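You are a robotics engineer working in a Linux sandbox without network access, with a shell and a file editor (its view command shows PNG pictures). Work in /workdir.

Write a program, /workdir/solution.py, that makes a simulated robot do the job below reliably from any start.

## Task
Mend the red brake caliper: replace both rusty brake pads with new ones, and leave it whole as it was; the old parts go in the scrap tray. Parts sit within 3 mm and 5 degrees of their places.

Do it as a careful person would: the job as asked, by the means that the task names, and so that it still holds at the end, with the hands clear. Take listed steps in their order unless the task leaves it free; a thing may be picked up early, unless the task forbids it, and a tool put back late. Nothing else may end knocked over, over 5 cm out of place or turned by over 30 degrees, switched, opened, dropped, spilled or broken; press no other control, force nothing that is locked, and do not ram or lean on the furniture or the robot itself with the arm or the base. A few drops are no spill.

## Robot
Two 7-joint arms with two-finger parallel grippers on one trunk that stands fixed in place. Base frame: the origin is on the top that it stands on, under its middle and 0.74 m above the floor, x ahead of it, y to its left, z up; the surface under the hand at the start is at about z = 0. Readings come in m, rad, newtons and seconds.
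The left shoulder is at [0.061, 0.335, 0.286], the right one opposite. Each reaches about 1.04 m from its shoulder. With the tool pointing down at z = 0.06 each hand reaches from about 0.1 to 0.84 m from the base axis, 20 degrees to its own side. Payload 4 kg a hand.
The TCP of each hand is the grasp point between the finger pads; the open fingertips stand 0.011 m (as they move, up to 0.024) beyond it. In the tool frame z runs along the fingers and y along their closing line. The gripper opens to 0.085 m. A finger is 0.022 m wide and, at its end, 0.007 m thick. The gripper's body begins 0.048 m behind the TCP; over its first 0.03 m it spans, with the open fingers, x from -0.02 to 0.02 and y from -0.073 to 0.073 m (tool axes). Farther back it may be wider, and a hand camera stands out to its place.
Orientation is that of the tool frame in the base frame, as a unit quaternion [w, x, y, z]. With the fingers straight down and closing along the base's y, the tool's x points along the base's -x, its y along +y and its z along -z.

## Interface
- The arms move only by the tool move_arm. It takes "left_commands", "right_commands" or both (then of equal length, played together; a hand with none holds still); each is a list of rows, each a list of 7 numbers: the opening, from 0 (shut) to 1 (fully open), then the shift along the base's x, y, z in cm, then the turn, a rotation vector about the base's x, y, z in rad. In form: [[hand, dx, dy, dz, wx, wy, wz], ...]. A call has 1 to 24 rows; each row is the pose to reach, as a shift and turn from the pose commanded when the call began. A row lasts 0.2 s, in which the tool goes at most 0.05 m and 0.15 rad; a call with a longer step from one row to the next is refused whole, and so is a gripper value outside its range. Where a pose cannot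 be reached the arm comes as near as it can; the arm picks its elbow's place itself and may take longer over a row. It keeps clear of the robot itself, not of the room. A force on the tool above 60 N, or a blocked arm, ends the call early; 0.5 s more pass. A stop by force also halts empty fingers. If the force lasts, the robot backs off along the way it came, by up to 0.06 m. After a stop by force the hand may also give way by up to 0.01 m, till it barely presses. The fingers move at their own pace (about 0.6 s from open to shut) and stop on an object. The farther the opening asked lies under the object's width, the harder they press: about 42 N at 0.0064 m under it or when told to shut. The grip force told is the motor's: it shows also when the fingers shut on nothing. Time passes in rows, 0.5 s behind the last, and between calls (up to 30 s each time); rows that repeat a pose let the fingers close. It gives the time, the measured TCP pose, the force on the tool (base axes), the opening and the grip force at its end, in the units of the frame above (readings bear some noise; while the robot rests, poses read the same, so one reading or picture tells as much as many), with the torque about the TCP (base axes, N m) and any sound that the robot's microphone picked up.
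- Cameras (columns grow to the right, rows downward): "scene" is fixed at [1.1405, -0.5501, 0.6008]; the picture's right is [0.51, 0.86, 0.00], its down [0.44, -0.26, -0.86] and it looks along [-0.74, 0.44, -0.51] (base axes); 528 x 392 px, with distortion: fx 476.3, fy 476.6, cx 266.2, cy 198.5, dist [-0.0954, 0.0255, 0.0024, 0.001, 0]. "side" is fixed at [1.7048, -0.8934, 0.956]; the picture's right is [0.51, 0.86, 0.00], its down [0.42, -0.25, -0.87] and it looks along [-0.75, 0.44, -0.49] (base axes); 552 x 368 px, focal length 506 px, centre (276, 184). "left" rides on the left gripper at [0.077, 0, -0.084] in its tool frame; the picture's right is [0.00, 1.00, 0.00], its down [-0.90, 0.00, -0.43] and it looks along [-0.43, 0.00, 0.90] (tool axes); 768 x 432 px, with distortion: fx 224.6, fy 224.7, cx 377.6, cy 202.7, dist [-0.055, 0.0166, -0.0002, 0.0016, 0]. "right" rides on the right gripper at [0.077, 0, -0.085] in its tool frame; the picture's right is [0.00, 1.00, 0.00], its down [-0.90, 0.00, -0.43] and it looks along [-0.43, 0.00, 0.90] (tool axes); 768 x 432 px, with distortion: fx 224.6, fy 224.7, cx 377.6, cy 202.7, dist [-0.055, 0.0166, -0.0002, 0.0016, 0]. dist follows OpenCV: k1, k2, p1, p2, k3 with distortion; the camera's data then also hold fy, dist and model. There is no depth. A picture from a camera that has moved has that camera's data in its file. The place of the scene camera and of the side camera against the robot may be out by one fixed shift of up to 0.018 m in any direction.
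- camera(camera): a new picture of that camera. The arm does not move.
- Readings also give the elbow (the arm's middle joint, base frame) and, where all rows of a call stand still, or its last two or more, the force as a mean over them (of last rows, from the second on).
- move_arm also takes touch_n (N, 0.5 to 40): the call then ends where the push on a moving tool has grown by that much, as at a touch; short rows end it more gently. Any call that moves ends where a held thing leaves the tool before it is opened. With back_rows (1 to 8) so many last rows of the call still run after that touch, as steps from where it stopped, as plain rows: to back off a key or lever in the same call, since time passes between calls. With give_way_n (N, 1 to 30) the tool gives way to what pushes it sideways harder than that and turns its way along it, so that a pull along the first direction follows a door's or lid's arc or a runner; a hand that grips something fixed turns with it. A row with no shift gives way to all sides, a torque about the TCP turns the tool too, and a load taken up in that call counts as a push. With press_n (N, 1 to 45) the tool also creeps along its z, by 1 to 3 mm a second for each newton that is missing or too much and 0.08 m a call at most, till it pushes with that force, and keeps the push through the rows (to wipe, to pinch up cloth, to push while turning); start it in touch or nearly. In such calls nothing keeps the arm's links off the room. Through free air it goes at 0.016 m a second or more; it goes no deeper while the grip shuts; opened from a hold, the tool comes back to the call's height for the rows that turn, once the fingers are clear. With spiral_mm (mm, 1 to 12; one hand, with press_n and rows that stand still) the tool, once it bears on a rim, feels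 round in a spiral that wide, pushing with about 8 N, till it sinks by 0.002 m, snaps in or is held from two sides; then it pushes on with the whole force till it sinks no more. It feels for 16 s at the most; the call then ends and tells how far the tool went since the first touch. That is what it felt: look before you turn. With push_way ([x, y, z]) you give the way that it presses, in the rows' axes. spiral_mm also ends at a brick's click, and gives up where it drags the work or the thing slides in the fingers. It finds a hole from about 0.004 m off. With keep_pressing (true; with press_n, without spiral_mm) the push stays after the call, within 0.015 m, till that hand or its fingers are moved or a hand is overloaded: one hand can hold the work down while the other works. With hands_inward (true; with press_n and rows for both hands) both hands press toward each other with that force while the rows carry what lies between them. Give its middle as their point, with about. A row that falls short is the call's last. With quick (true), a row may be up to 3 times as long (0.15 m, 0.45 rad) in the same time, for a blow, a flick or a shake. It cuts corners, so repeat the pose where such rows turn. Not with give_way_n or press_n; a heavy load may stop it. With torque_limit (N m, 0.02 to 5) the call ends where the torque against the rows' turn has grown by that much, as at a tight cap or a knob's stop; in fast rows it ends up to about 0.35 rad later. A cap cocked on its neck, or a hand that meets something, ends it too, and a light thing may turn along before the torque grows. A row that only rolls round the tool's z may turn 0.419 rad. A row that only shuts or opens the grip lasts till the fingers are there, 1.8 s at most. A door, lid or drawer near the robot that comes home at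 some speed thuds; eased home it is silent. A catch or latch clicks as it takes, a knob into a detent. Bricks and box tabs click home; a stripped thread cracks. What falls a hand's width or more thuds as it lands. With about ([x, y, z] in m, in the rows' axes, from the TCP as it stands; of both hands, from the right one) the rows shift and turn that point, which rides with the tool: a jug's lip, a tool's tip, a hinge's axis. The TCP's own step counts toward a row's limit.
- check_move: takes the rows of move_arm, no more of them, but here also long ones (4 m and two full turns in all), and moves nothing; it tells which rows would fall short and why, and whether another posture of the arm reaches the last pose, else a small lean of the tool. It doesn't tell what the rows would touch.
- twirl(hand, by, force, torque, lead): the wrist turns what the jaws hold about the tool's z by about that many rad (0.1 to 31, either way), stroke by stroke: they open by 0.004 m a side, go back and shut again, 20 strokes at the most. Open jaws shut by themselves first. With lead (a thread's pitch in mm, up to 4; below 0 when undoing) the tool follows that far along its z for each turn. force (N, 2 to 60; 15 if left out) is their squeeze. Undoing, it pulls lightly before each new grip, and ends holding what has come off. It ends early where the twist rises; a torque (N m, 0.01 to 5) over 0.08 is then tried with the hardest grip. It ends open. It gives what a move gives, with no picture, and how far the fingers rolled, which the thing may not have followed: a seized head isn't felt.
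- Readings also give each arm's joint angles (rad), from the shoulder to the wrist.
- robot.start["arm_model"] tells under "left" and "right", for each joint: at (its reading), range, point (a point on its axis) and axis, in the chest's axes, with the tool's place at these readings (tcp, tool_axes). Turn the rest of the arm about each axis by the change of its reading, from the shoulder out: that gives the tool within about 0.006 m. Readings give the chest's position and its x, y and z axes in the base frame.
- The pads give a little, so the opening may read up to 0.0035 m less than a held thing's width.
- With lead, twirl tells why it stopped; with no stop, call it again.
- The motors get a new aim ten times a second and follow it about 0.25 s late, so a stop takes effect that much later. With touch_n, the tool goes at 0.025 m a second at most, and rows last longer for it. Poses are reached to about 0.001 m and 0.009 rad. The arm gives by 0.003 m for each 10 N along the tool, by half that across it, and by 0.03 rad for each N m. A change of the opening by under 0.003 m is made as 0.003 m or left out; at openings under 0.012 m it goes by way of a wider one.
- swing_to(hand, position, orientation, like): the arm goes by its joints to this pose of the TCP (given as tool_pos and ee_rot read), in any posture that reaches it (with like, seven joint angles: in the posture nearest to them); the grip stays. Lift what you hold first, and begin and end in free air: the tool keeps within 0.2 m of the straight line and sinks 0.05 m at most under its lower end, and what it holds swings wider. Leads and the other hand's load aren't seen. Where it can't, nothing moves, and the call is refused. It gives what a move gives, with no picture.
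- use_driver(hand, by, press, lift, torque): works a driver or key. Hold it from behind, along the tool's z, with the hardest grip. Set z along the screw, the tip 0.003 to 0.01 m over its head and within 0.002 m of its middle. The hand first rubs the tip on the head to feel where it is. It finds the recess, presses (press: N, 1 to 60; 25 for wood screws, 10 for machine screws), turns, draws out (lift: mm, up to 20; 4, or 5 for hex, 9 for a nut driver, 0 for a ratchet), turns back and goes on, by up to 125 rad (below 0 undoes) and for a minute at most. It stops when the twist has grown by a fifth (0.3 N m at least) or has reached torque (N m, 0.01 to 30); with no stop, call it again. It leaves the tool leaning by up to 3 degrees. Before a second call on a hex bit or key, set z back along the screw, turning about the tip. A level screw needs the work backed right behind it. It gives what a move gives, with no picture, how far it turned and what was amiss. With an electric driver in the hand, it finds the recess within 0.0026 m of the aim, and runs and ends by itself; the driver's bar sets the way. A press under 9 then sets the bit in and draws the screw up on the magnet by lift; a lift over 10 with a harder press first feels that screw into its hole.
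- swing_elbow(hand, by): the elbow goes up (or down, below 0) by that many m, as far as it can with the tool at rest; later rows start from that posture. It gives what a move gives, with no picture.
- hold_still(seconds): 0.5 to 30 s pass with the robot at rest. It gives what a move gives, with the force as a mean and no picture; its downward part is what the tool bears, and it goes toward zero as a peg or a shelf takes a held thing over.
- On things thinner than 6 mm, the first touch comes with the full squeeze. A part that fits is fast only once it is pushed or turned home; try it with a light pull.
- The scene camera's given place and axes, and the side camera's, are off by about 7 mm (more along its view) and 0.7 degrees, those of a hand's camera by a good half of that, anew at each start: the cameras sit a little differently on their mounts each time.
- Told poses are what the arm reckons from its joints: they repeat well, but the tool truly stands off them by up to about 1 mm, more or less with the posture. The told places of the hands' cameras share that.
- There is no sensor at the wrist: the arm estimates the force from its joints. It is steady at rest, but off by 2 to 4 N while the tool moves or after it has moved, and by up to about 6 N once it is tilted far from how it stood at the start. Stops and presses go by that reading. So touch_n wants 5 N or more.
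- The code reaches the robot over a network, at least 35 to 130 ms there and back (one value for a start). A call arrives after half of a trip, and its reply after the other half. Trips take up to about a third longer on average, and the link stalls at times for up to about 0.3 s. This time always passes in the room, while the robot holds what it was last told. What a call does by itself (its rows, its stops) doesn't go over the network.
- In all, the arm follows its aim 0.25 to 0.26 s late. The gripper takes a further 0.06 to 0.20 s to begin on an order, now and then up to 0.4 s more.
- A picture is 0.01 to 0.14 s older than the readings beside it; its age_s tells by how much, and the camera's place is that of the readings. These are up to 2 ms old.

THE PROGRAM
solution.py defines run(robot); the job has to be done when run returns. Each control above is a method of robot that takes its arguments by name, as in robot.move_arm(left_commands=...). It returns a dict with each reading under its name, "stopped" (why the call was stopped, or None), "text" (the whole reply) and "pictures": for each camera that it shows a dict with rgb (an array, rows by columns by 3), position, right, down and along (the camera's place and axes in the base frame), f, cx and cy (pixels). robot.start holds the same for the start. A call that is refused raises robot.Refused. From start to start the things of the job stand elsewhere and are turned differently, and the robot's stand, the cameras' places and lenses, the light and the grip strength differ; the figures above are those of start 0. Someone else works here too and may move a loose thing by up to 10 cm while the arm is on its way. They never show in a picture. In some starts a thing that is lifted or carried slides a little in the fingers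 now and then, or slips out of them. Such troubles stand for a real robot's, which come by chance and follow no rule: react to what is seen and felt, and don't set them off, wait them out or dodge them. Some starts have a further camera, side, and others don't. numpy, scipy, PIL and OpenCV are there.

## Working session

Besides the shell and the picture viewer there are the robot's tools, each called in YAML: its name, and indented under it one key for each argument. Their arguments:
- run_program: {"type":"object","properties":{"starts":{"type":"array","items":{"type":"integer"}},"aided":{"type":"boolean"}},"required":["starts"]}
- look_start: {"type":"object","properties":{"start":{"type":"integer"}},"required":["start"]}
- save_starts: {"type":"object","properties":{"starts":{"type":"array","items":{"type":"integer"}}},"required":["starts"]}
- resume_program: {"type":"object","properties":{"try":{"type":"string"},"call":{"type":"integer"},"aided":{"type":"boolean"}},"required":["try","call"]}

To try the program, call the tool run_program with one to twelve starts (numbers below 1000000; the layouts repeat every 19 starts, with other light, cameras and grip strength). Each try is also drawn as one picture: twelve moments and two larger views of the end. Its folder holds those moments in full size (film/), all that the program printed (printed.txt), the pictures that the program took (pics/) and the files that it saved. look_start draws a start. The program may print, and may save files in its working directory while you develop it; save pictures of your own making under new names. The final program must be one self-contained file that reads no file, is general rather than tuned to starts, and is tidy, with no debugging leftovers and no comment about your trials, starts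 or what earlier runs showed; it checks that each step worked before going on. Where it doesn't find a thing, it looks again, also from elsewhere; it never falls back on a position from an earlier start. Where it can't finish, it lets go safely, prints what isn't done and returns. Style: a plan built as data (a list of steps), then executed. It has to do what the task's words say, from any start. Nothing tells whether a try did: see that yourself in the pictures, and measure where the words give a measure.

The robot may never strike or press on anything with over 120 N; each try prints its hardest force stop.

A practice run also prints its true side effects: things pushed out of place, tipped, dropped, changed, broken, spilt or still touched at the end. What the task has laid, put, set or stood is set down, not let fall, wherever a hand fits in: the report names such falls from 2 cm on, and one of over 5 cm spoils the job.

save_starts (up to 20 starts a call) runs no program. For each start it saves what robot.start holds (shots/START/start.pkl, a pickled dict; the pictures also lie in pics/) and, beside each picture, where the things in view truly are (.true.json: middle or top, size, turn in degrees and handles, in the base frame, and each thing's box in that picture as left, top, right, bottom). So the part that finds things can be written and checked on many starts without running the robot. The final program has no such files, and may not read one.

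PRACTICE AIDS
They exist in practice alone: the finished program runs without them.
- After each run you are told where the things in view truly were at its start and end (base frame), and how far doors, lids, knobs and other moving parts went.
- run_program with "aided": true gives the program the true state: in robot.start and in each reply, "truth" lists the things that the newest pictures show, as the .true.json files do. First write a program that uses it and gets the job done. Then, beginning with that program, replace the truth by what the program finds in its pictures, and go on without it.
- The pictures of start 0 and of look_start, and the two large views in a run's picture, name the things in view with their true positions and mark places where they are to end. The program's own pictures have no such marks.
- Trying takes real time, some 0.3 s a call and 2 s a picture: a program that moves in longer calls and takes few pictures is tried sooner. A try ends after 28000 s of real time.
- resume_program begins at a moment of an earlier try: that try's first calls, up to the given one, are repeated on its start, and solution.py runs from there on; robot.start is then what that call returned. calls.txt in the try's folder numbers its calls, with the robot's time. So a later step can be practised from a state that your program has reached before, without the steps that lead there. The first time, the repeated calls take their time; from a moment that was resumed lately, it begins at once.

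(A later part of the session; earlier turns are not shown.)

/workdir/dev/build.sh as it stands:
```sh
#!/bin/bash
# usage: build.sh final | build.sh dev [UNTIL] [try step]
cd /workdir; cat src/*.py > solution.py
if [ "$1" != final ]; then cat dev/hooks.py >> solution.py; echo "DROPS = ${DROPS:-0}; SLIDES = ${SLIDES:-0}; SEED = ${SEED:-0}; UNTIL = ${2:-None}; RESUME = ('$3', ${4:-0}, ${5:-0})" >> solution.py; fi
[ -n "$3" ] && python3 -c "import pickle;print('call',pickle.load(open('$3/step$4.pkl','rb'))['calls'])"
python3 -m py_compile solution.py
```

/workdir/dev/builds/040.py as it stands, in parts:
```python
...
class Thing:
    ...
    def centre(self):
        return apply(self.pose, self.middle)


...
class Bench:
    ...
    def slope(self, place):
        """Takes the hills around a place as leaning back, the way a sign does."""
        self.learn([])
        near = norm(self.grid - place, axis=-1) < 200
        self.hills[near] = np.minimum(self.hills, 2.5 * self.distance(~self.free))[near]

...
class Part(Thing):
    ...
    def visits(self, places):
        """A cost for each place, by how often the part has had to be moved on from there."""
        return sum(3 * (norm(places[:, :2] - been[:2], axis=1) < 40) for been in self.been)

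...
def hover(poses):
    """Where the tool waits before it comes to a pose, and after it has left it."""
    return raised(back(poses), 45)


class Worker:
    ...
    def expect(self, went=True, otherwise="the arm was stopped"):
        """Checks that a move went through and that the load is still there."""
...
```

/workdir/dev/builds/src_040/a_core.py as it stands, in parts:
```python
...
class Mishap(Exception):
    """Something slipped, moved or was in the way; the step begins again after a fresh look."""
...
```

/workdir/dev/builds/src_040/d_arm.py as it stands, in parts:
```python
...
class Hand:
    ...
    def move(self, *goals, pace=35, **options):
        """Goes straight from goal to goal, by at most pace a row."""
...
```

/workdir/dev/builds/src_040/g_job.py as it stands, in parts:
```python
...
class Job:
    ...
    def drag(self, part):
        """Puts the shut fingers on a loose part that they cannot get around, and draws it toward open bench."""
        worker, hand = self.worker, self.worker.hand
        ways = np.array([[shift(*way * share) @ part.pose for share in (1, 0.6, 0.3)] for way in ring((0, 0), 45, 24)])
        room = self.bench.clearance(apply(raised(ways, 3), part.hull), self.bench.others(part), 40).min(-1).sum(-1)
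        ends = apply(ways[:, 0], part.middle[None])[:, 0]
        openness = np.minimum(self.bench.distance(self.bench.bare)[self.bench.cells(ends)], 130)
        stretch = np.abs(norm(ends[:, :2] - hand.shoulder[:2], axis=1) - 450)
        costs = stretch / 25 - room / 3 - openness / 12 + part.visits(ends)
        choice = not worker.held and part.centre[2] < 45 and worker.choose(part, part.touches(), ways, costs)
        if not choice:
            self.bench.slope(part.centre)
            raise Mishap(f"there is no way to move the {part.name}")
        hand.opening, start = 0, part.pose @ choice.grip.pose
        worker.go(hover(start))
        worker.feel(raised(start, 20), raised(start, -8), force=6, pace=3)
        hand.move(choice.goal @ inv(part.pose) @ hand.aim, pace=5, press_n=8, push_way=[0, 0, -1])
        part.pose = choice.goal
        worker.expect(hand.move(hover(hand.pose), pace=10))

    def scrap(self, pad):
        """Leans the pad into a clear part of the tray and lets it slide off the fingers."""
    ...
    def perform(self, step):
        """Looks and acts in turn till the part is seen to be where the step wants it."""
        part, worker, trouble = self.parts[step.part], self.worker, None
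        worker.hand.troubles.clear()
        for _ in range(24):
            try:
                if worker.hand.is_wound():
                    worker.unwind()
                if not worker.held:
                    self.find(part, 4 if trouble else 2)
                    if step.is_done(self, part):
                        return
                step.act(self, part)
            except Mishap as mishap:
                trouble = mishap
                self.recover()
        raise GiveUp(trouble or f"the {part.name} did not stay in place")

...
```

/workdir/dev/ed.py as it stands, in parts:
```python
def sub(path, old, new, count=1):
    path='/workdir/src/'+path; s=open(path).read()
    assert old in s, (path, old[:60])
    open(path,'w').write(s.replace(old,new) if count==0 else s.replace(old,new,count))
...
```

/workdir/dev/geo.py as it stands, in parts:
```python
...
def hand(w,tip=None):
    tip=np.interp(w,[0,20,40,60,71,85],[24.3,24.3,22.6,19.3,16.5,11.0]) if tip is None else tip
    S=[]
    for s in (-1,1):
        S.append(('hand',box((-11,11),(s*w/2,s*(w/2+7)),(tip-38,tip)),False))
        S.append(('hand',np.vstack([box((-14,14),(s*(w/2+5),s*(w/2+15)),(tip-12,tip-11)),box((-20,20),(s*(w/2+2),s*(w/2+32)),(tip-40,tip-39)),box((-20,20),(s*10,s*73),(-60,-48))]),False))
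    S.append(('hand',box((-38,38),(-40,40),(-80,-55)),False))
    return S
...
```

```bash
cd /workdir && cat src/f_worker.py; cat dev/mock2.py | head -70; cat dev/ed.py
```

```text
# --------------------------------------------------------------------------------------- worker

Choice = namedtuple("Choice", "grip goal cost")


def back(poses):
    return poses @ shift(z=-25)


def hover(poses):
    """Where the tool waits before it comes to a pose, and after it has left it."""
    return raised(back(poses), 45)


class Worker:
    """The working arm and its camera, with the looks and moves that all steps are made of."""

    def __init__(self, hand, bench):
        self.hand, self.bench = hand, bench
        self.lens, self.wood = np.eye(4), None
        self.held = self.grip = None

    # Moving

    def room(self, poses, opening, *ignored, load=False, roughly=False):
        """How far the hand, and perhaps its load, stay from everything at each pose; the wrist wants a margin."""
        points = hand_points(round(opening), 25 if roughly else 5)
        if load and self.held:
            points = np.vstack([points, apply(inv(self.grip.pose), self.held.hull)])
        margins = np.clip(-40 - points[:, 2], 0, 120) / 10
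        return self.bench.clearance(apply(poses, points), self.bench.others(self.held, *ignored), margins).min(-1)

    def expect(self, went=True, otherwise="the arm was stopped"):
        """Checks that a move went through and that the load is still there."""
        if self.held:
            self.held.pose = self.hand.pose @ inv(self.grip.pose)
            if not self.is_holding():
                raise Mishap(f"the {self.held.name} slipped out of the fingers")
        if not went:
            raise Mishap(otherwise)

    def is_holding(self):
        return abs(self.hand.width - self.grip.width) < 3.5 and "left the tool" not in self.hand.text

    def route(self, goal):
        """A way to the goal that does not swing far out, and rises over whatever stands between."""
        path = np.array(self.hand.sweep(goal))
        outward = path[:, :2, 3] - self.hand.shoulder[:2]
        reach = norm(outward, axis=1, keepdims=True)
        path[:, :2, 3] -= outward * np.maximum(1 - reach[[0, -1]].max(initial=550) / reach, 0)
        lifts, tight = np.zeros(len(path)), np.arange(len(path))
        while len(tight) and lifts.max() < Bench.HILL:
            rooms = self.room(raised(path[tight], lifts[tight]), self.hand.width, self.bench.body, load=True)
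            tight = tight[rooms < 14]
            lifts[tight] += 12
        lifts = maximum_filter1d(lifts, 3)
        return *raised(path, np.minimum(np.maximum.accumulate(lifts), np.maximum.accumulate(lifts[::-1])[::-1])), goal

    def travel(self, goal):
        """Goes through free air and tells whether it got there; where the arm falls short, it tries anew."""
        hand = self.hand
        for attempt in range(3):
            if attempt > 1 or hand.is_wound():
                self.unwind()
            hand.move(*self.route(goal))
            self.expect()
            if hand.stopped:
                self.shun(goal, "the arm was stopped")
            there = norm(gap(hand.pose, goal) * [1, 1, 1, 100, 100, 100]) < 8
            if there and not hand.is_wound():
                break
            hand.aim = hand.pose
        if not there:
            hand.troubles.append(goal)
        return there

    def go(self, goal):
        self.expect(self.travel(goal), "the arm cannot get there")

    def shun(self, pose, reason):
        """Has the next attempt prefer other poses than this one."""
        self.hand.troubles.append(pose)
        raise Mishap(reason)

    def feel(self, *goals, force=9, pace=5):
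        """Moves gently and tells whether it got through. The force reading wavers, so a touch has to recur."""
        for goal in goals:
            for _ in range(4):
                start = self.hand.pose
                if self.hand.move(goal, pace=pace, touch_n=force):
                    break
                self.expect("out of reach" not in self.hand.text)
                if norm(gap(start, self.hand.pose)[:3]) < 4:
                    return False
                self.hand.move(blend(self.hand.pose, start, 2 / norm(gap(start, self.hand.pose)[:3])))
            else:
                return False
        self.expect()
        return True

    def unwind(self):
        """Draws the hand back and, high over the bench, brings the arm to its usual posture."""
        hand = self.hand
        hand.move(back(hand.aim), raised(back(hand.aim), max(0, 310 - hand.aim[2, 3])))
        if not hand.swing(self.home()):
            hand.straighten()
            hand.swing(hand.pose)
        self.expect()

    def home(self):
        """A pose high over the bench, at a comfortable distance from the shoulder."""
        way = self.hand.pose[:2, 3] - self.hand.shoulder[:2]
        yaw = np.degrees(np.arctan2(way[1], way[0]))
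        return shift(*self.hand.shoulder[:2], 350) @ turn("z", yaw) @ shift(420) @ turn("z", 180) @ DOWN

    # Looking

    def picture(self):
        view = View(self.hand.picture(), self.hand)
        self.wood = view.wood() if self.wood is None else self.wood
        view.tones -= self.wood
        view.pose = view.pose @ self.lens
        return view

    def viewpoints(self, target, distance, count, *ignored):
        """Tool poses from which the camera sees the target from so many sides."""
        sides = np.array(list(itertools.product(range(0, 360, 15), (65, 78, 52, 105, 118))))
        cameras = np.array([shift(*target) @ turn("z", azimuth) @ turn("y", elevation + 90) @ turn("z", 90)
                            for azimuth, elevation in sides]) @ shift(z=-distance)
        poses = cameras @ inv(self.hand.mount)
        sight = target + (cameras[:, None, :3, 3] - target) * np.linspace(25 / distance, 1, 20)[:, None]
        costs = (self.hand.strain(poses) + np.abs(sides[:, 1] - 65) / 30 + 3 * (sides[:, 1] > 90)
                 + 0.15 * np.abs(self.hand.posture(poses) - self.hand.posture(self.hand.aim)).sum(1)
                 + 2 * (self.bench.clearance(sight, self.bench.others(self.held, *ignored)).min(1) < 0))
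        costs[self.room(poses, self.hand.width if self.held else Hand.WIDE, load=True) < 15] = np.inf
        chosen, bearings = [], np.radians(sides[:, 0] + 180 * (sides[:, 1] > 90))
        while len(chosen) < count and np.isfinite(costs.min()):
            chosen.append(costs.argmin())
            apart = np.abs(wrap(bearings - bearings[chosen[-1]]))
            costs = costs + np.where(apart < 0.3, np.inf, 5 * np.maximum(1 - apart / min(2 * np.pi / count, 1.6), 0))
        return sorted(poses[chosen], key=lambda pose: self.hand.posture(pose)[6])

    def look(self, target, distance, count, *ignored):
        """Pictures of the target from several sides, from farther off if the arm cannot come that near."""
        if not self.held:
            self.hand.opening = Hand.WIDE
        for stretch in (1, 1.25, 1.6, 0.8, 2.2):
            poses = self.viewpoints(target, distance * stretch, count, *ignored)
            if len(poses) >= min(count, 2):
                break
        views = []
        for pose in poses:
            self.travel(pose)
            views.append(self.picture())
        return views

    # Handling

    def reachable(self, part, pose, grips):
        """Those of the grips that can be had on the part at a pose, each just clear of what it lies on."""
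        tools = pose @ np.array([grip.pose for grip in grips]).reshape(-1, 4, 4)
        costs = [grip.cost for grip in grips] + self.hand.strain(tools) + self.hand.strain(hover(tools))
        for k in np.argsort(costs)[:np.isfinite(costs).sum()]:
            grip, tries = grips[k], raised(tools[k], np.arange(grips[k].rise + 1))
            rooms = np.minimum(self.room(tries, grip.width, part), self.room(tries, grip.opening, part))
            tool = tries[np.argmax(rooms >= min(rooms.max(), 0.9))]
            if rooms.max() > 0.3 and self.room(np.array([back(tool), hover(tool)]), grip.opening, part).min() > 2:
                yield grip._replace(pose=inv(pose) @ tool, cost=costs[k])

    def pair(self, part, grips, goals, costs=0, loosely=False, is_good=None):
        """The grip and the goal that strain the arm least and bump into nothing, or None.

        The grips come by rising cost, and each goal is a series of poses that the part has to pass.
        Where it is set down loosely, the fingertips may touch a little before it does.
        """
        best, goals, costs = Choice(None, None, np.inf), np.array(goals), costs + np.zeros(len(goals))
        for grip in grips if len(goals) else ():
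            if grip.cost >= best.cost:
                break
            tools = raised(goals @ grip.pose, loosely * (grip.rise + 1))
            totals = grip.cost + costs + self.hand.strain(tools).max(1) + self.hand.strain(hover(tools[:, 0]))
            order = np.argsort(totals)[:(totals < best.cost).sum()]
            for k in order[self.room(tools[order, 0], grip.opening, part, roughly=True) > 1][:400]:
                leaving = np.array([tools[k, 0], back(tools[k, 0]), hover(tools[k, 0])])
                if self.room(leaving, grip.opening, part).min() > 1 and self.room(tools[k], grip.width, part).min() > 1:
                    if not is_good or is_good(goals[k, 0]):
                        best = Choice(grip, goals[k, 0], totals[k])
                        break
                    costs[k] = np.inf
        return best if best.grip else None

    def choose(self, part, grips, *goals):
        """Pairs a goal with a grip that can be had on the part where it is; in the hand, it keeps its grip."""
        return self.pair(part, [self.grip] if self.held else self.reachable(part, part.pose, grips), *goals)

    def approach(self, pose):
        """Comes gently from above to a pose."""
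        self.expect(self.hand.move(hover(pose)))
        if not self.feel(back(pose), pose @ shift(z=-2)):
            self.shun(pose, "the way down is blocked")
        self.hand.settle(pose)

    def grasp(self, part, grip):
        """Shuts the fingers on the part; on a flat one, with their tips down on the bench."""
        hand, pose = self.hand, part.pose @ grip.pose
        hand.opening = grip.opening
        self.go(hover(pose))
        hand.jaws(grip.opening)
        self.approach(pose)
        above = apply(pose, hand_points(round(grip.width)))[:, 2].min()
        if above < 4:
            hand.move(raised(pose, -above - 1), pace=1.5, touch_n=6)
        hand.jaws(0)
        miss = gap(np.eye(4), inv(pose) @ hand.pose) * [1, 0, 1, 0, 1, 0]
        self.held, self.grip = part, grip._replace(pose=grip.pose @ nudge(miss), cost=0)
        if not self.is_holding():
            self.shun(pose, f"the fingers missed the {part.name}")

    def lift(self):
        freed = self.held.way_out() @ self.hand.aim
        if not np.allclose(freed, self.hand.aim):
            self.feel(freed, force=25)
        goal = raised(self.hand.aim, 70)
        self.expect(self.feel(goal, force=15, pace=8) or self.hand.move(goal, pace=4), f"the {self.held.name} is stuck")

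    def release(self):
        """Opens the fingers and takes them away."""
        self.hand.jaws(self.grip.opening)
        self.held = None
        self.expect(self.hand.move(back(self.hand.aim), hover(self.hand.aim), pace=10))

    def set_down(self, goal):
        """Lowers the load onto the bench or the tray till it touches."""
        pose = goal @ self.grip.pose
        if self.feel(raised(pose, self.grip.rise + 5)):
            self.feel(raised(pose, -10), force=6, pace=2.5)
        self.expect(self.hand.pose[2, 3] < pose[2, 3] + 30, "the way down is blocked")
        self.release()

    def twist(self, axis, distance, lead, swing):
        """Works the held pin along its hole, turning it to and fro; gives how far the hand got."""
        hand, sense = self.hand, np.sign(distance)
        hold, last, trim, done = inv(axis) @ hand.aim, np.zeros(4), np.zeros(2), [0]
        while done[-1] < abs(distance) - 0.3 and (len(done) < 8 or done[-1] > done[-7] + 1):
            target = np.r_[sense * min(done[-1] + lead, abs(distance) + 2), trim, swing * (-1) ** len(done)]
            count = max(3, int(np.ceil(abs(target[3] - last[3]) / 7)))
            stroke = np.linspace(last, target, count + 1)[1:]
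            self.expect(hand.play([axis @ shift(*row[:3]) @ turn("x", row[3]) @ hold for row in stroke]))
            reached = (inv(axis) @ hand.pose @ inv(hold))[:3, 3]
            last, trim = target, np.clip(trim - 0.3 * reached[1:], -3, 3)
            done.append(sense * reached[0])
        self.expect(hand.move(axis @ shift(sense * done[-1]) @ hold))
        return done[-1]

    def shove(self, axis, distance):
        """Pushes against the axis with shut fingers, a little harder each time, till nothing gives."""
        hand, start = self.hand, self.hand.pose
        hold, trim, done, lag = inv(axis) @ hand.aim, np.zeros(2), 0, 0
        while done < distance + 3:
            ahead = min(done + min(lag + 8, 18), distance + 12)
            self.expect(hand.move(axis @ shift(-ahead, *trim) @ hold, pace=4))
            reached = gap(start, hand.pose)[:3] @ axis[:3, :3]
            if -reached[0] < done + 0.7 and lag > 7:
                break
            done, trim = -reached[0], np.clip(trim - 0.7 * reached[1:], -6, 6)
            lag = ahead - done
        self.expect(hand.move(axis @ shift(5 - done) @ hold))
# run:part:step:calls -> measures the part, then plays the step with ideal physics
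exec(open('/workdir/dev/lib.py').read())
np.set_printoptions(precision=1,suppress=True,linewidth=190)
_search=search
def mock(job,steps,verbose=True):
    w=job.worker; hand=w.hand
    S=dict(rows=0,bad=0,w=0,worst=99)
    def play(poses,**k):
        P=np.array(poses); a=hand.posture(P); room=np.minimum(a-hand.limits[:,0],hand.limits[:,1]-a); room[:,3]=np.minimum(room[:,3],a[:,3]-0.1)
        if room.min()<0: print('      UNREACHABLE',P[room.min(1).argmin()][:3,3],a[room.min(1).argmin()])
        m=job.bench.clearance(apply(P,hand_points(round(hand.width))),[job.bench.body]).min()
        if m<-12: print('      mast/hill',m,P[-1][:3,3])
        if w.held and P[:,2,3].max()>S.get('top',(0,))[0]: S['top']=(round(P[:,2,3].max()),w.held.name.replace(' ','_'),*P[P[:,2,3].argmax()][:2,3].round())
        S['rows']+=len(poses); hand.aim=hand.pose=poses[-1]; hand.angles=a[-1]; hand.width=max(hand.opening,S['w']); hand.heard='snap'; return True
    hand.play=play; hand.swing=lambda g:play([g]); hand.opening=85
    g0=w.grasp
    def grasp(part,grip): S['w']=grip.width; g0(part,grip)
    w.grasp=grasp; w.picture=lambda:None; globals()['search']=lambda *a:(1,1); hand.is_wound=lambda:False; job.track_tray=lambda v:True
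    r0=w.release
    def release(): w.expect(); r0(); S['w']=0
    w.release=release
    def set_down(goal):
        p=w.held; hand.move(goal@w.grip.pose); w.release(); p.pose=p.toppled()[0][0] if 'old' not in p.name else goal@turn('y',np.degrees(np.arcsin(goal[2,2]))*-np.sign(goal[2,0]))
        p.pose=raised(p.pose,-apply(p.pose,p.corners)[:,2].min()+3*('old' in p.name))
    w.set_down=set_down
    f0=w.feel
    def feel(*g,**k):
        r=f0(*g,**k); p=w.held
        if p is not None and p.seat is not None and p.is_at(p.seat,16,5) and p.pose[2,3]<p.seat[2,3]-1: hand.move(raised(hand.aim,p.seat[2,3]-p.pose[2,3])); w.expect()
        return r
    w.feel=feel
    def shove(ax,d): hand.move(ax@shift(-d)@inv(ax)@hand.aim)
    w.shove=shove
    def find(p,sides):
        n=len(w.look(p.centre,170,2,p))
        if n<2: print('      views',n)
        if isinstance(p,Pin): p.unroll()
        if p.is_seated(): p.pose=p.seat
    job.find=find
    def take(part,grip):
        if not w.held: w.grasp(part,grip); w.lift()
    job.take=take; c0=w.pair
    def choose(part,*a,**k):
        t=time.time(); r=c0(part,*a,**k)
        if sys._getframe(1).f_code.co_name not in ('choose','put_aside') or len(a)==3 and sys._getframe(1).f_code.co_name=='put_aside': return r
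        if not r: print('   none %.0fs'%(time.time()-t))
        elif verbose:
            A=(w.held.pose if w.held else part.pose)@r[0].pose; B=r[1]@r[0].pose
            print('   grip',r[0].pose[:3,3],'w',r[0].width,'c %.1f'%r[0].cost,'z',A[:3,2],'goal',r[1][:3,3],'z',B[:3,2],'strain %.1f'%hand.strain(B),'%.1fs'%(time.time()-t))
        return r
    w.pair=choose; t0=time.time()
    for step in steps:
        print(step.words)
        try: job.perform(step)
        except GiveUp as e: print('GIVE UP',step.words,e); break
    print('cpu %.0f'%(time.time()-t0),*S.get('top',()))
_rec=Job.recover
def recover(j):
    print('   MISHAP',sys.exc_info()[1]); j.n=getattr(j,'n',0)+1
    if j.n>3: raise GiveUp('mock')
    _rec(j)
Job.recover=recover
for a in sys.argv[1:]:
    if ':' not in a:
        d=pickle.load(open(f'/workdir/runs/{a}/step0.pkl','rb')); _jobs.clear(); job,v=load(a,[c for c in calls(a) if c>d['calls']][1]); print('##',a,int(a.split('start')[1])%19); mock(job,PLAN); continue
    run,name,ks,cs=a.split(':')[:4]; run=run if '_' in run else '028_start'+run; cs=[int(c) for c in cs.split(',')]; _jobs.clear(); search=_search
    vs=[load(run,x)[1] for x in cs]; job=load(run,cs[0])[0]; p=job.parts[name]; job.worker.held=None
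    ok=job.measure(p,vs); t=true(vs[0],p); print('##',a,ok,p.centre,'err',t and p.centre-1e3*np.array(t['centre']),'ypr',Rotation.from_matrix(p.pose[:3,:3]).as_euler('ZYX',True))
    mock(job,[PLAN[int(k)] for k in ks.split(',')])
def sub(path, old, new, count=1):
    path='/workdir/src/'+path; s=open(path).read()
    assert old in s, (path, old[:60])
    open(path,'w').write(s.replace(old,new) if count==0 else s.replace(old,new,count))
def between(path,a,b,new):
    path='/workdir/src/'+path; s=open(path).read(); i=s.index(a); j=s.index(b,i)
    open(path,'w').write(s[:i]+new+s[j:])
```

```bash
cd /workdir && python3 - <<'E'
exec(open('/workdir/dev/ed.py').read())
sub('g_job.py','''        if not choice:
            self.bench.slope(part.centre)
            raise Mishap(f"there is no way to move the {part.name}")
''','''        if not choice or part.visits(part.centre[None]) > 6:
            self.bench.slope(part.centre)
        worker.expect(choice, f"there is no way to move the {part.name}")
''')
sub('g_job.py','''        part.pose = choice.goal
        worker.expect(hand.move(hover(hand.pose), pace=10))
''','''        part.pose = choice.goal
        part.been.append(part.centre)
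        worker.expect(hand.move(hover(hand.pose), pace=10))
''')
sub('g_job.py','for _ in range(24):','for _ in range(36):')
E
python3 dev/lint.py; ls runs/040_start211/v | sort -n | tail -60 | tr '\n' ' '; cat src/a_core.py src/d_arm.py
```

```text
unused def run
0532.pkl 0534.pkl 0536.pkl 0538.pkl 0549.pkl 0552.pkl 0563.pkl 0566.pkl 0579.pkl 0582.pkl 0593.pkl 0596.pkl 0607.pkl 0610.pkl 0621.pkl 0624.pkl 0634.pkl 0637.pkl 0648.pkl 0651.pkl 0662.pkl 0665.pkl 0676.pkl 0679.pkl 0688.pkl 0690.pkl 0699.pkl 0701.pkl 0710.pkl 0712.pkl 0721.pkl 0723.pkl 0732.pkl 0734.pkl 0743.pkl 0745.pkl 0754.pkl 0756.pkl 0765.pkl 0767.pkl 0780.pkl 0784.pkl 0795.pkl 0798.pkl 0801.pkl 0819.pkl 0823.pkl 0825.pkl 0828.pkl 0832.pkl 0852.pkl 0854.pkl 0856.pkl 0858.pkl 0860.pkl 0915.pkl 0920.pkl 0922.pkl 0924.pkl 0926.pkl """Replaces both pads of a brake caliper with one arm and its hand camera.

Lengths are millimetres and poses are 4 x 4 matrices in the robot's base frame. The caliper's own
frame stands on the bench under its middle, with x from the clip toward the heads of the pins.
"""
import itertools
from collections import namedtuple
from copy import copy
from functools import cache, cached_property

import cv2
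import numpy as np
from numpy.linalg import inv, norm
from scipy.ndimage import maximum_filter1d
from scipy.spatial import ConvexHull
from scipy.spatial.transform import Rotation


class GiveUp(Exception):
    """The job cannot be carried on."""


class Mishap(Exception):
    """Something slipped, moved or was in the way; the step begins again after a fresh look."""


# ---------------------------------------------------------------------------------------- poses

def frame(axes=np.eye(3), at=(0, 0, 0)):
    pose = np.eye(4)
    pose[:3, :3], pose[:3, 3] = axes, at
    return pose


def shift(x=0, y=0, z=0):
    return frame(at=(x, y, z))


def nudge(step):
    """The pose of a shift (three numbers) and a rotation vector (three more)."""
    return frame(cv2.Rodrigues(np.array(step[3:], float))[0], step[:3])


def turn(axis, degrees):
    return nudge(np.radians(degrees) * np.eye(6)[3 + "xyz".index(axis)])


def apply(pose, points):
    """Moves points by one pose, or by each of a stack of poses."""
    return np.asarray(points) @ np.swapaxes(pose[..., :3, :3], -1, -2) + (
        pose[..., None, :3, 3] if pose.ndim > 2 else pose[:3, 3])


def gap(start, end):
    """The shift and the rotation vector, in base axes, that lead from one pose to another."""
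    return np.r_[end[:3, 3] - start[:3, 3], Rotation.from_matrix(end[:3, :3] @ start[:3, :3].T).as_rotvec()]


def raised(poses, heights):
    return poses + np.multiply.outer(heights, shift(z=1) - np.eye(4))


def blend(start, end, share):
    step = gap(start, end) * share
    return frame(nudge(step)[:3, :3] @ start[:3, :3], start[:3, 3] + step[:3])


def scatter(pose):
    """The pose, and four more a little to its sides."""
    return [pose @ shift(*step) for step in ((0, 0), (5, 0), (-5, 0), (0, 5), (0, -5))]


def around(pose, offsets, yaws):
    """The pose shifted by each pair of the offsets and turned by each of the yaws."""
    return [shift(x, y) @ pose @ turn("z", yaw) for x, y, yaw in itertools.product(offsets, offsets, yaws)]


def wrap(angle):
    return (angle + np.pi) % (2 * np.pi) - np.pi


DOWN = turn("y", 180)


# ------------------------------------------------------------------------------------------ arm

class Hand:
    """One arm, moved to absolute poses. Its postures are reckoned with the elbow straight up."""

    WIDE = 85

    def __init__(self, robot, side):
        self.robot, self.side = robot, side
        model = robot.start["arm_model"][side]
        chest = frame(np.transpose(robot.start["chest axes"]), 1000 * np.array(robot.start["chest position"]))
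        joints = apply(chest, 1000 * np.array(model["point"] + [model["tcp"]]))
        self.shoulder = np.r_[joints[0, :2], joints[1, 2]]
        self.links = norm(np.diff([self.shoulder, *joints[[3, 5, 7]]], axis=0), axis=1)
        sense = np.sign(model["axis"][0][2])
        self.senses = np.array([sense, 1, -sense, 1, -sense, 1, -sense])
        self.limits = np.array(model["range"])
        self.heard, self.troubles = "", []
        self.note(robot.start)
        self.aim, self.opening = self.pose, min(self.width, self.WIDE)
        self.mount = inv(self.pose) @ View(robot.start["pictures"][side]).pose

    def note(self, reply):
        w, x, y, z = reply[self.side + "_ee_rot"]
        self.pose = frame(Rotation.from_quat([x, y, z, w]).as_matrix(), 1000 * np.array(reply[self.side + "_tool_pos"]))
        self.width = 1000 * reply[self.side + "_width"]
        self.force, self.elbow = np.array(reply[self.side + "_force"]), 1000 * np.array(reply[self.side + "_elbow"])
        self.angles = np.array(reply[self.side + "_joint angles"]) * self.senses
        self.stopped, self.text = reply["stopped"], reply["text"]
        self.heard += "".join(line for line in self.text.splitlines() if line.startswith("heard"))

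    def picture(self):
        return self.robot.camera(camera=self.side)["pictures"][self.side]

    def posture(self, poses):
        """The joint angles for one pose or a stack of them, mirrored to be alike for both arms."""
        upper, fore, hand = self.links
        wrist = poses[..., :3, 3] - hand * poses[..., :3, 2] - self.shoulder
        span = np.clip(norm(wrist, axis=-1), upper - fore + 1, upper + fore)
        swing = np.arctan2(wrist[..., 1], wrist[..., 0])
        bend = np.arccos(np.clip((span ** 2 - upper ** 2 - fore ** 2) / (2 * upper * fore), -1, 1))
        lean = (np.arctan2(norm(wrist[..., :2], axis=-1), wrist[..., 2])
                - np.arctan2(fore * np.sin(bend), upper + fore * np.cos(bend)))
        forearm = Rotation.from_euler("ZY", np.c_[swing.ravel(), (lean + bend).ravel()]).inv().as_matrix()
        rest = forearm.reshape(*swing.shape, 3, 3) @ poses[..., :3, :3]
        roll = np.arctan2(rest[..., 1, 2], rest[..., 0, 2])
        over = np.abs(roll) > np.pi / 2
        pitch = np.arccos(np.clip(rest[..., 2, 2], -1, 1)) * np.where(over, -1, 1)
        spin = np.arctan2(-rest[..., 2, 1], rest[..., 2, 0])
        return np.stack([swing, lean, 0 * lean, bend, wrap(roll + over * np.pi), pitch, wrap(spin + over * np.pi)], -1)

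    def pose_at(self, angles):
        swing, lean, _, bend, roll, pitch, spin = np.degrees(angles)
        upper, fore, hand = self.links
        return (shift(*self.shoulder) @ turn("z", swing) @ turn("y", lean) @ shift(z=upper) @ turn("y", bend)
                @ shift(z=fore) @ turn("z", roll) @ turn("y", pitch) @ turn("z", spin + 180) @ shift(z=hand))

    def strain(self, poses):
        """A cost that grows toward the joints' ends and where things went wrong; infinite out of reach."""
        angles = self.posture(poses)
        room = np.minimum(angles - self.limits[:, 0], self.limits[:, 1] - angles) - [0, 0.2, 0, 0, 0, 0.1, 0.12]
        room[..., 0] = 1.85 - np.abs(angles[..., 0] - 0.22 * np.sign(self.shoulder[1]))
        room[..., 3] = np.minimum(angles[..., 3] - 0.25, self.limits[3, 1] - 0.05 - angles[..., 3])
        cost = (np.clip(1 - room / [0.6, 0.3, 0.3, 0.2, 0.3, 0.3, 0.5], 0, 1) ** 2).sum(-1)
        shunned = sum(np.maximum(1.5 - norm((poses - trouble) * [2, 2, 2, 0.015], axis=(-2, -1)), 0)
                      for trouble in self.troubles)
        return np.where((room.min(-1) > 0) & (shunned < 3.5), cost + shunned, np.inf)

    def is_wound(self):
        """Whether the wrist has turned over or the elbow has sunk to the side."""
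        swing, lean = np.degrees(self.posture(self.pose)[:2])
        elbow = self.shoulder + apply(turn("z", swing) @ turn("y", lean), (0, 0, self.links[0]))
        return abs(self.angles[4]) > 2.1 or norm(elbow - self.elbow) > 220

    def sweep(self, goal):
        """The poses on the way to the goal as the joints turn evenly. The wrist passes straight only unrolled."""
        start, end = self.posture(self.aim), self.posture(goal)
        if abs(start[5]) > 0.3 and abs(self.angles[4] - start[4]) > np.pi / 2:
            start[4:] = start[4] - np.pi * np.sign(start[4]), -start[5], start[6] + np.pi
        start[6] += 2 * np.pi * np.round((self.angles[4] + self.angles[6] - start[4] - start[6]) / (2 * np.pi))
        stations = np.linspace(start, end, 4)
        if start[5] * end[5] < 0:
            stations[1:3, 4:6] = (0, start[5]), (0, end[5])
        legs = [np.linspace(a, b, int(norm((b - a) * [25, 25, 0, 20, 10, 12, 9])) + 1, endpoint=False)
                for a, b in zip(stations, stations[1:])]
        return [*map(self.pose_at, np.vstack(legs)), goal]

    def play(self, poses, **options):
        """Runs one row to each pose and tells whether that went without a stop."""
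        for first in range(0, len(poses), 20):
            part = poses[first:first + 20]
            steps = [gap(self.aim, pose) / [10, 10, 10, 1, 1, 1] for pose in part]
            rows = [[self.opening / self.WIDE, *step.tolist()] for step in steps]
            self.note(self.robot.move_arm(**{self.side + "_commands": rows}, **options))
            self.aim = self.pose if self.stopped or "out of reach" in self.text else part[-1]
            if self.aim is not part[-1]:
                return False
        return True

    def move(self, *goals, pace=35, **options):
        """Goes straight from goal to goal, by at most pace a row."""
        rows = []
        for start, goal in zip((self.aim, *goals), goals):
            step = gap(start, goal)
            count = int(np.ceil(max(norm(step[:3]) / pace, norm(step[3:]) / 0.13)))
            rows += [blend(start, goal, k / count) for k in range(1, count + 1)]
        return self.play(rows or [self.aim], **options)

    def settle(self, goal):
        """In free air, takes out what is left of the miss."""
        for _ in range(3):
            miss = gap(self.pose, goal)
            if norm(miss[:3]) < 0.6 and norm(miss[3:]) < 0.008:
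                break
            self.aim = self.pose
            self.move(goal)

    def jaws(self, opening):
        self.opening = float(np.clip(opening, 0, self.WIDE))
        self.play([self.aim])

    def straighten(self):
        """Turns the hand about the wrist till it is nearly in line with the forearm, without letting it sink."""
        self.aim, wrist = self.pose, apply(self.pose, (0, 0, -self.links[2]))
        bend = Rotation.align_vectors([wrist - self.elbow], [self.pose[:3, 2]])[0].as_rotvec()
        poses = [shift(*wrist) @ nudge([0, 0, 0, *bend * share]) @ shift(*-wrist) @ self.pose
                 for share in (0.2, 0.4, 0.6, 0.8)]
        self.move(*(raised(pose, max(0, self.pose[2, 3] - pose[2, 3])) for pose in poses))

    def swing(self, goal):
        """Goes to the goal by the joints, ending with the elbow up; tells whether it could."""
        x, y, z, w = Rotation.from_matrix(goal[:3, :3]).as_quat().tolist()
        position, like = (goal[:3, 3] / 1000).tolist(), (self.posture(goal) * self.senses).tolist()
        try:
            self.note(self.robot.swing_to(hand=self.side, position=position, orientation=[w, x, y, z], like=like))
        except self.robot.Refused:
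            return False
        self.aim = self.pose
        return not self.stopped
```

```bash
cd /workdir && dev/build.sh final && timeout 500 python3 dev/mock2.py "040_start211:first pin:9:532,534,536,538" 2>&1 | grep -v none | head -20
```

```text
## 040_start211:first pin:9:532,534,536,538 True [458.2  47.3   4.3] err [0.2 1.3 0.3] ypr [ 7.5 -1.7  0. ]
push the first pin home
   grip [-1.7 -8.7 28. ] w 0 c 1.2 z [ 0.2  0.3 -0.9] goal [436.    8.4   4.4] z [ 0.2  0.3 -0.9] strain 0.0 0.3s
   grip [-37.8   0.   23. ] w 6 c 3.3 z [ 0.  0. -1.] goal [ 340.  -220.2    4.4] z [-0. -0. -1.] strain 0.0 0.5s
   grip [ 3.2  0.  22. ] w 6 c 0.1 z [-0. -0. -1.] goal [ 569.  -162.1   96. ] z [-0.  0. -1.] strain 0.0 0.0s
   grip [68. -2. 15.] w 0 c 0.0 z [-0.  0. -1.] goal [ 518.  -161.9   96. ] z [-0.  0. -1.] strain 0.0 0.0s
cpu 6 156 first_pin 542.0 -168.0
```

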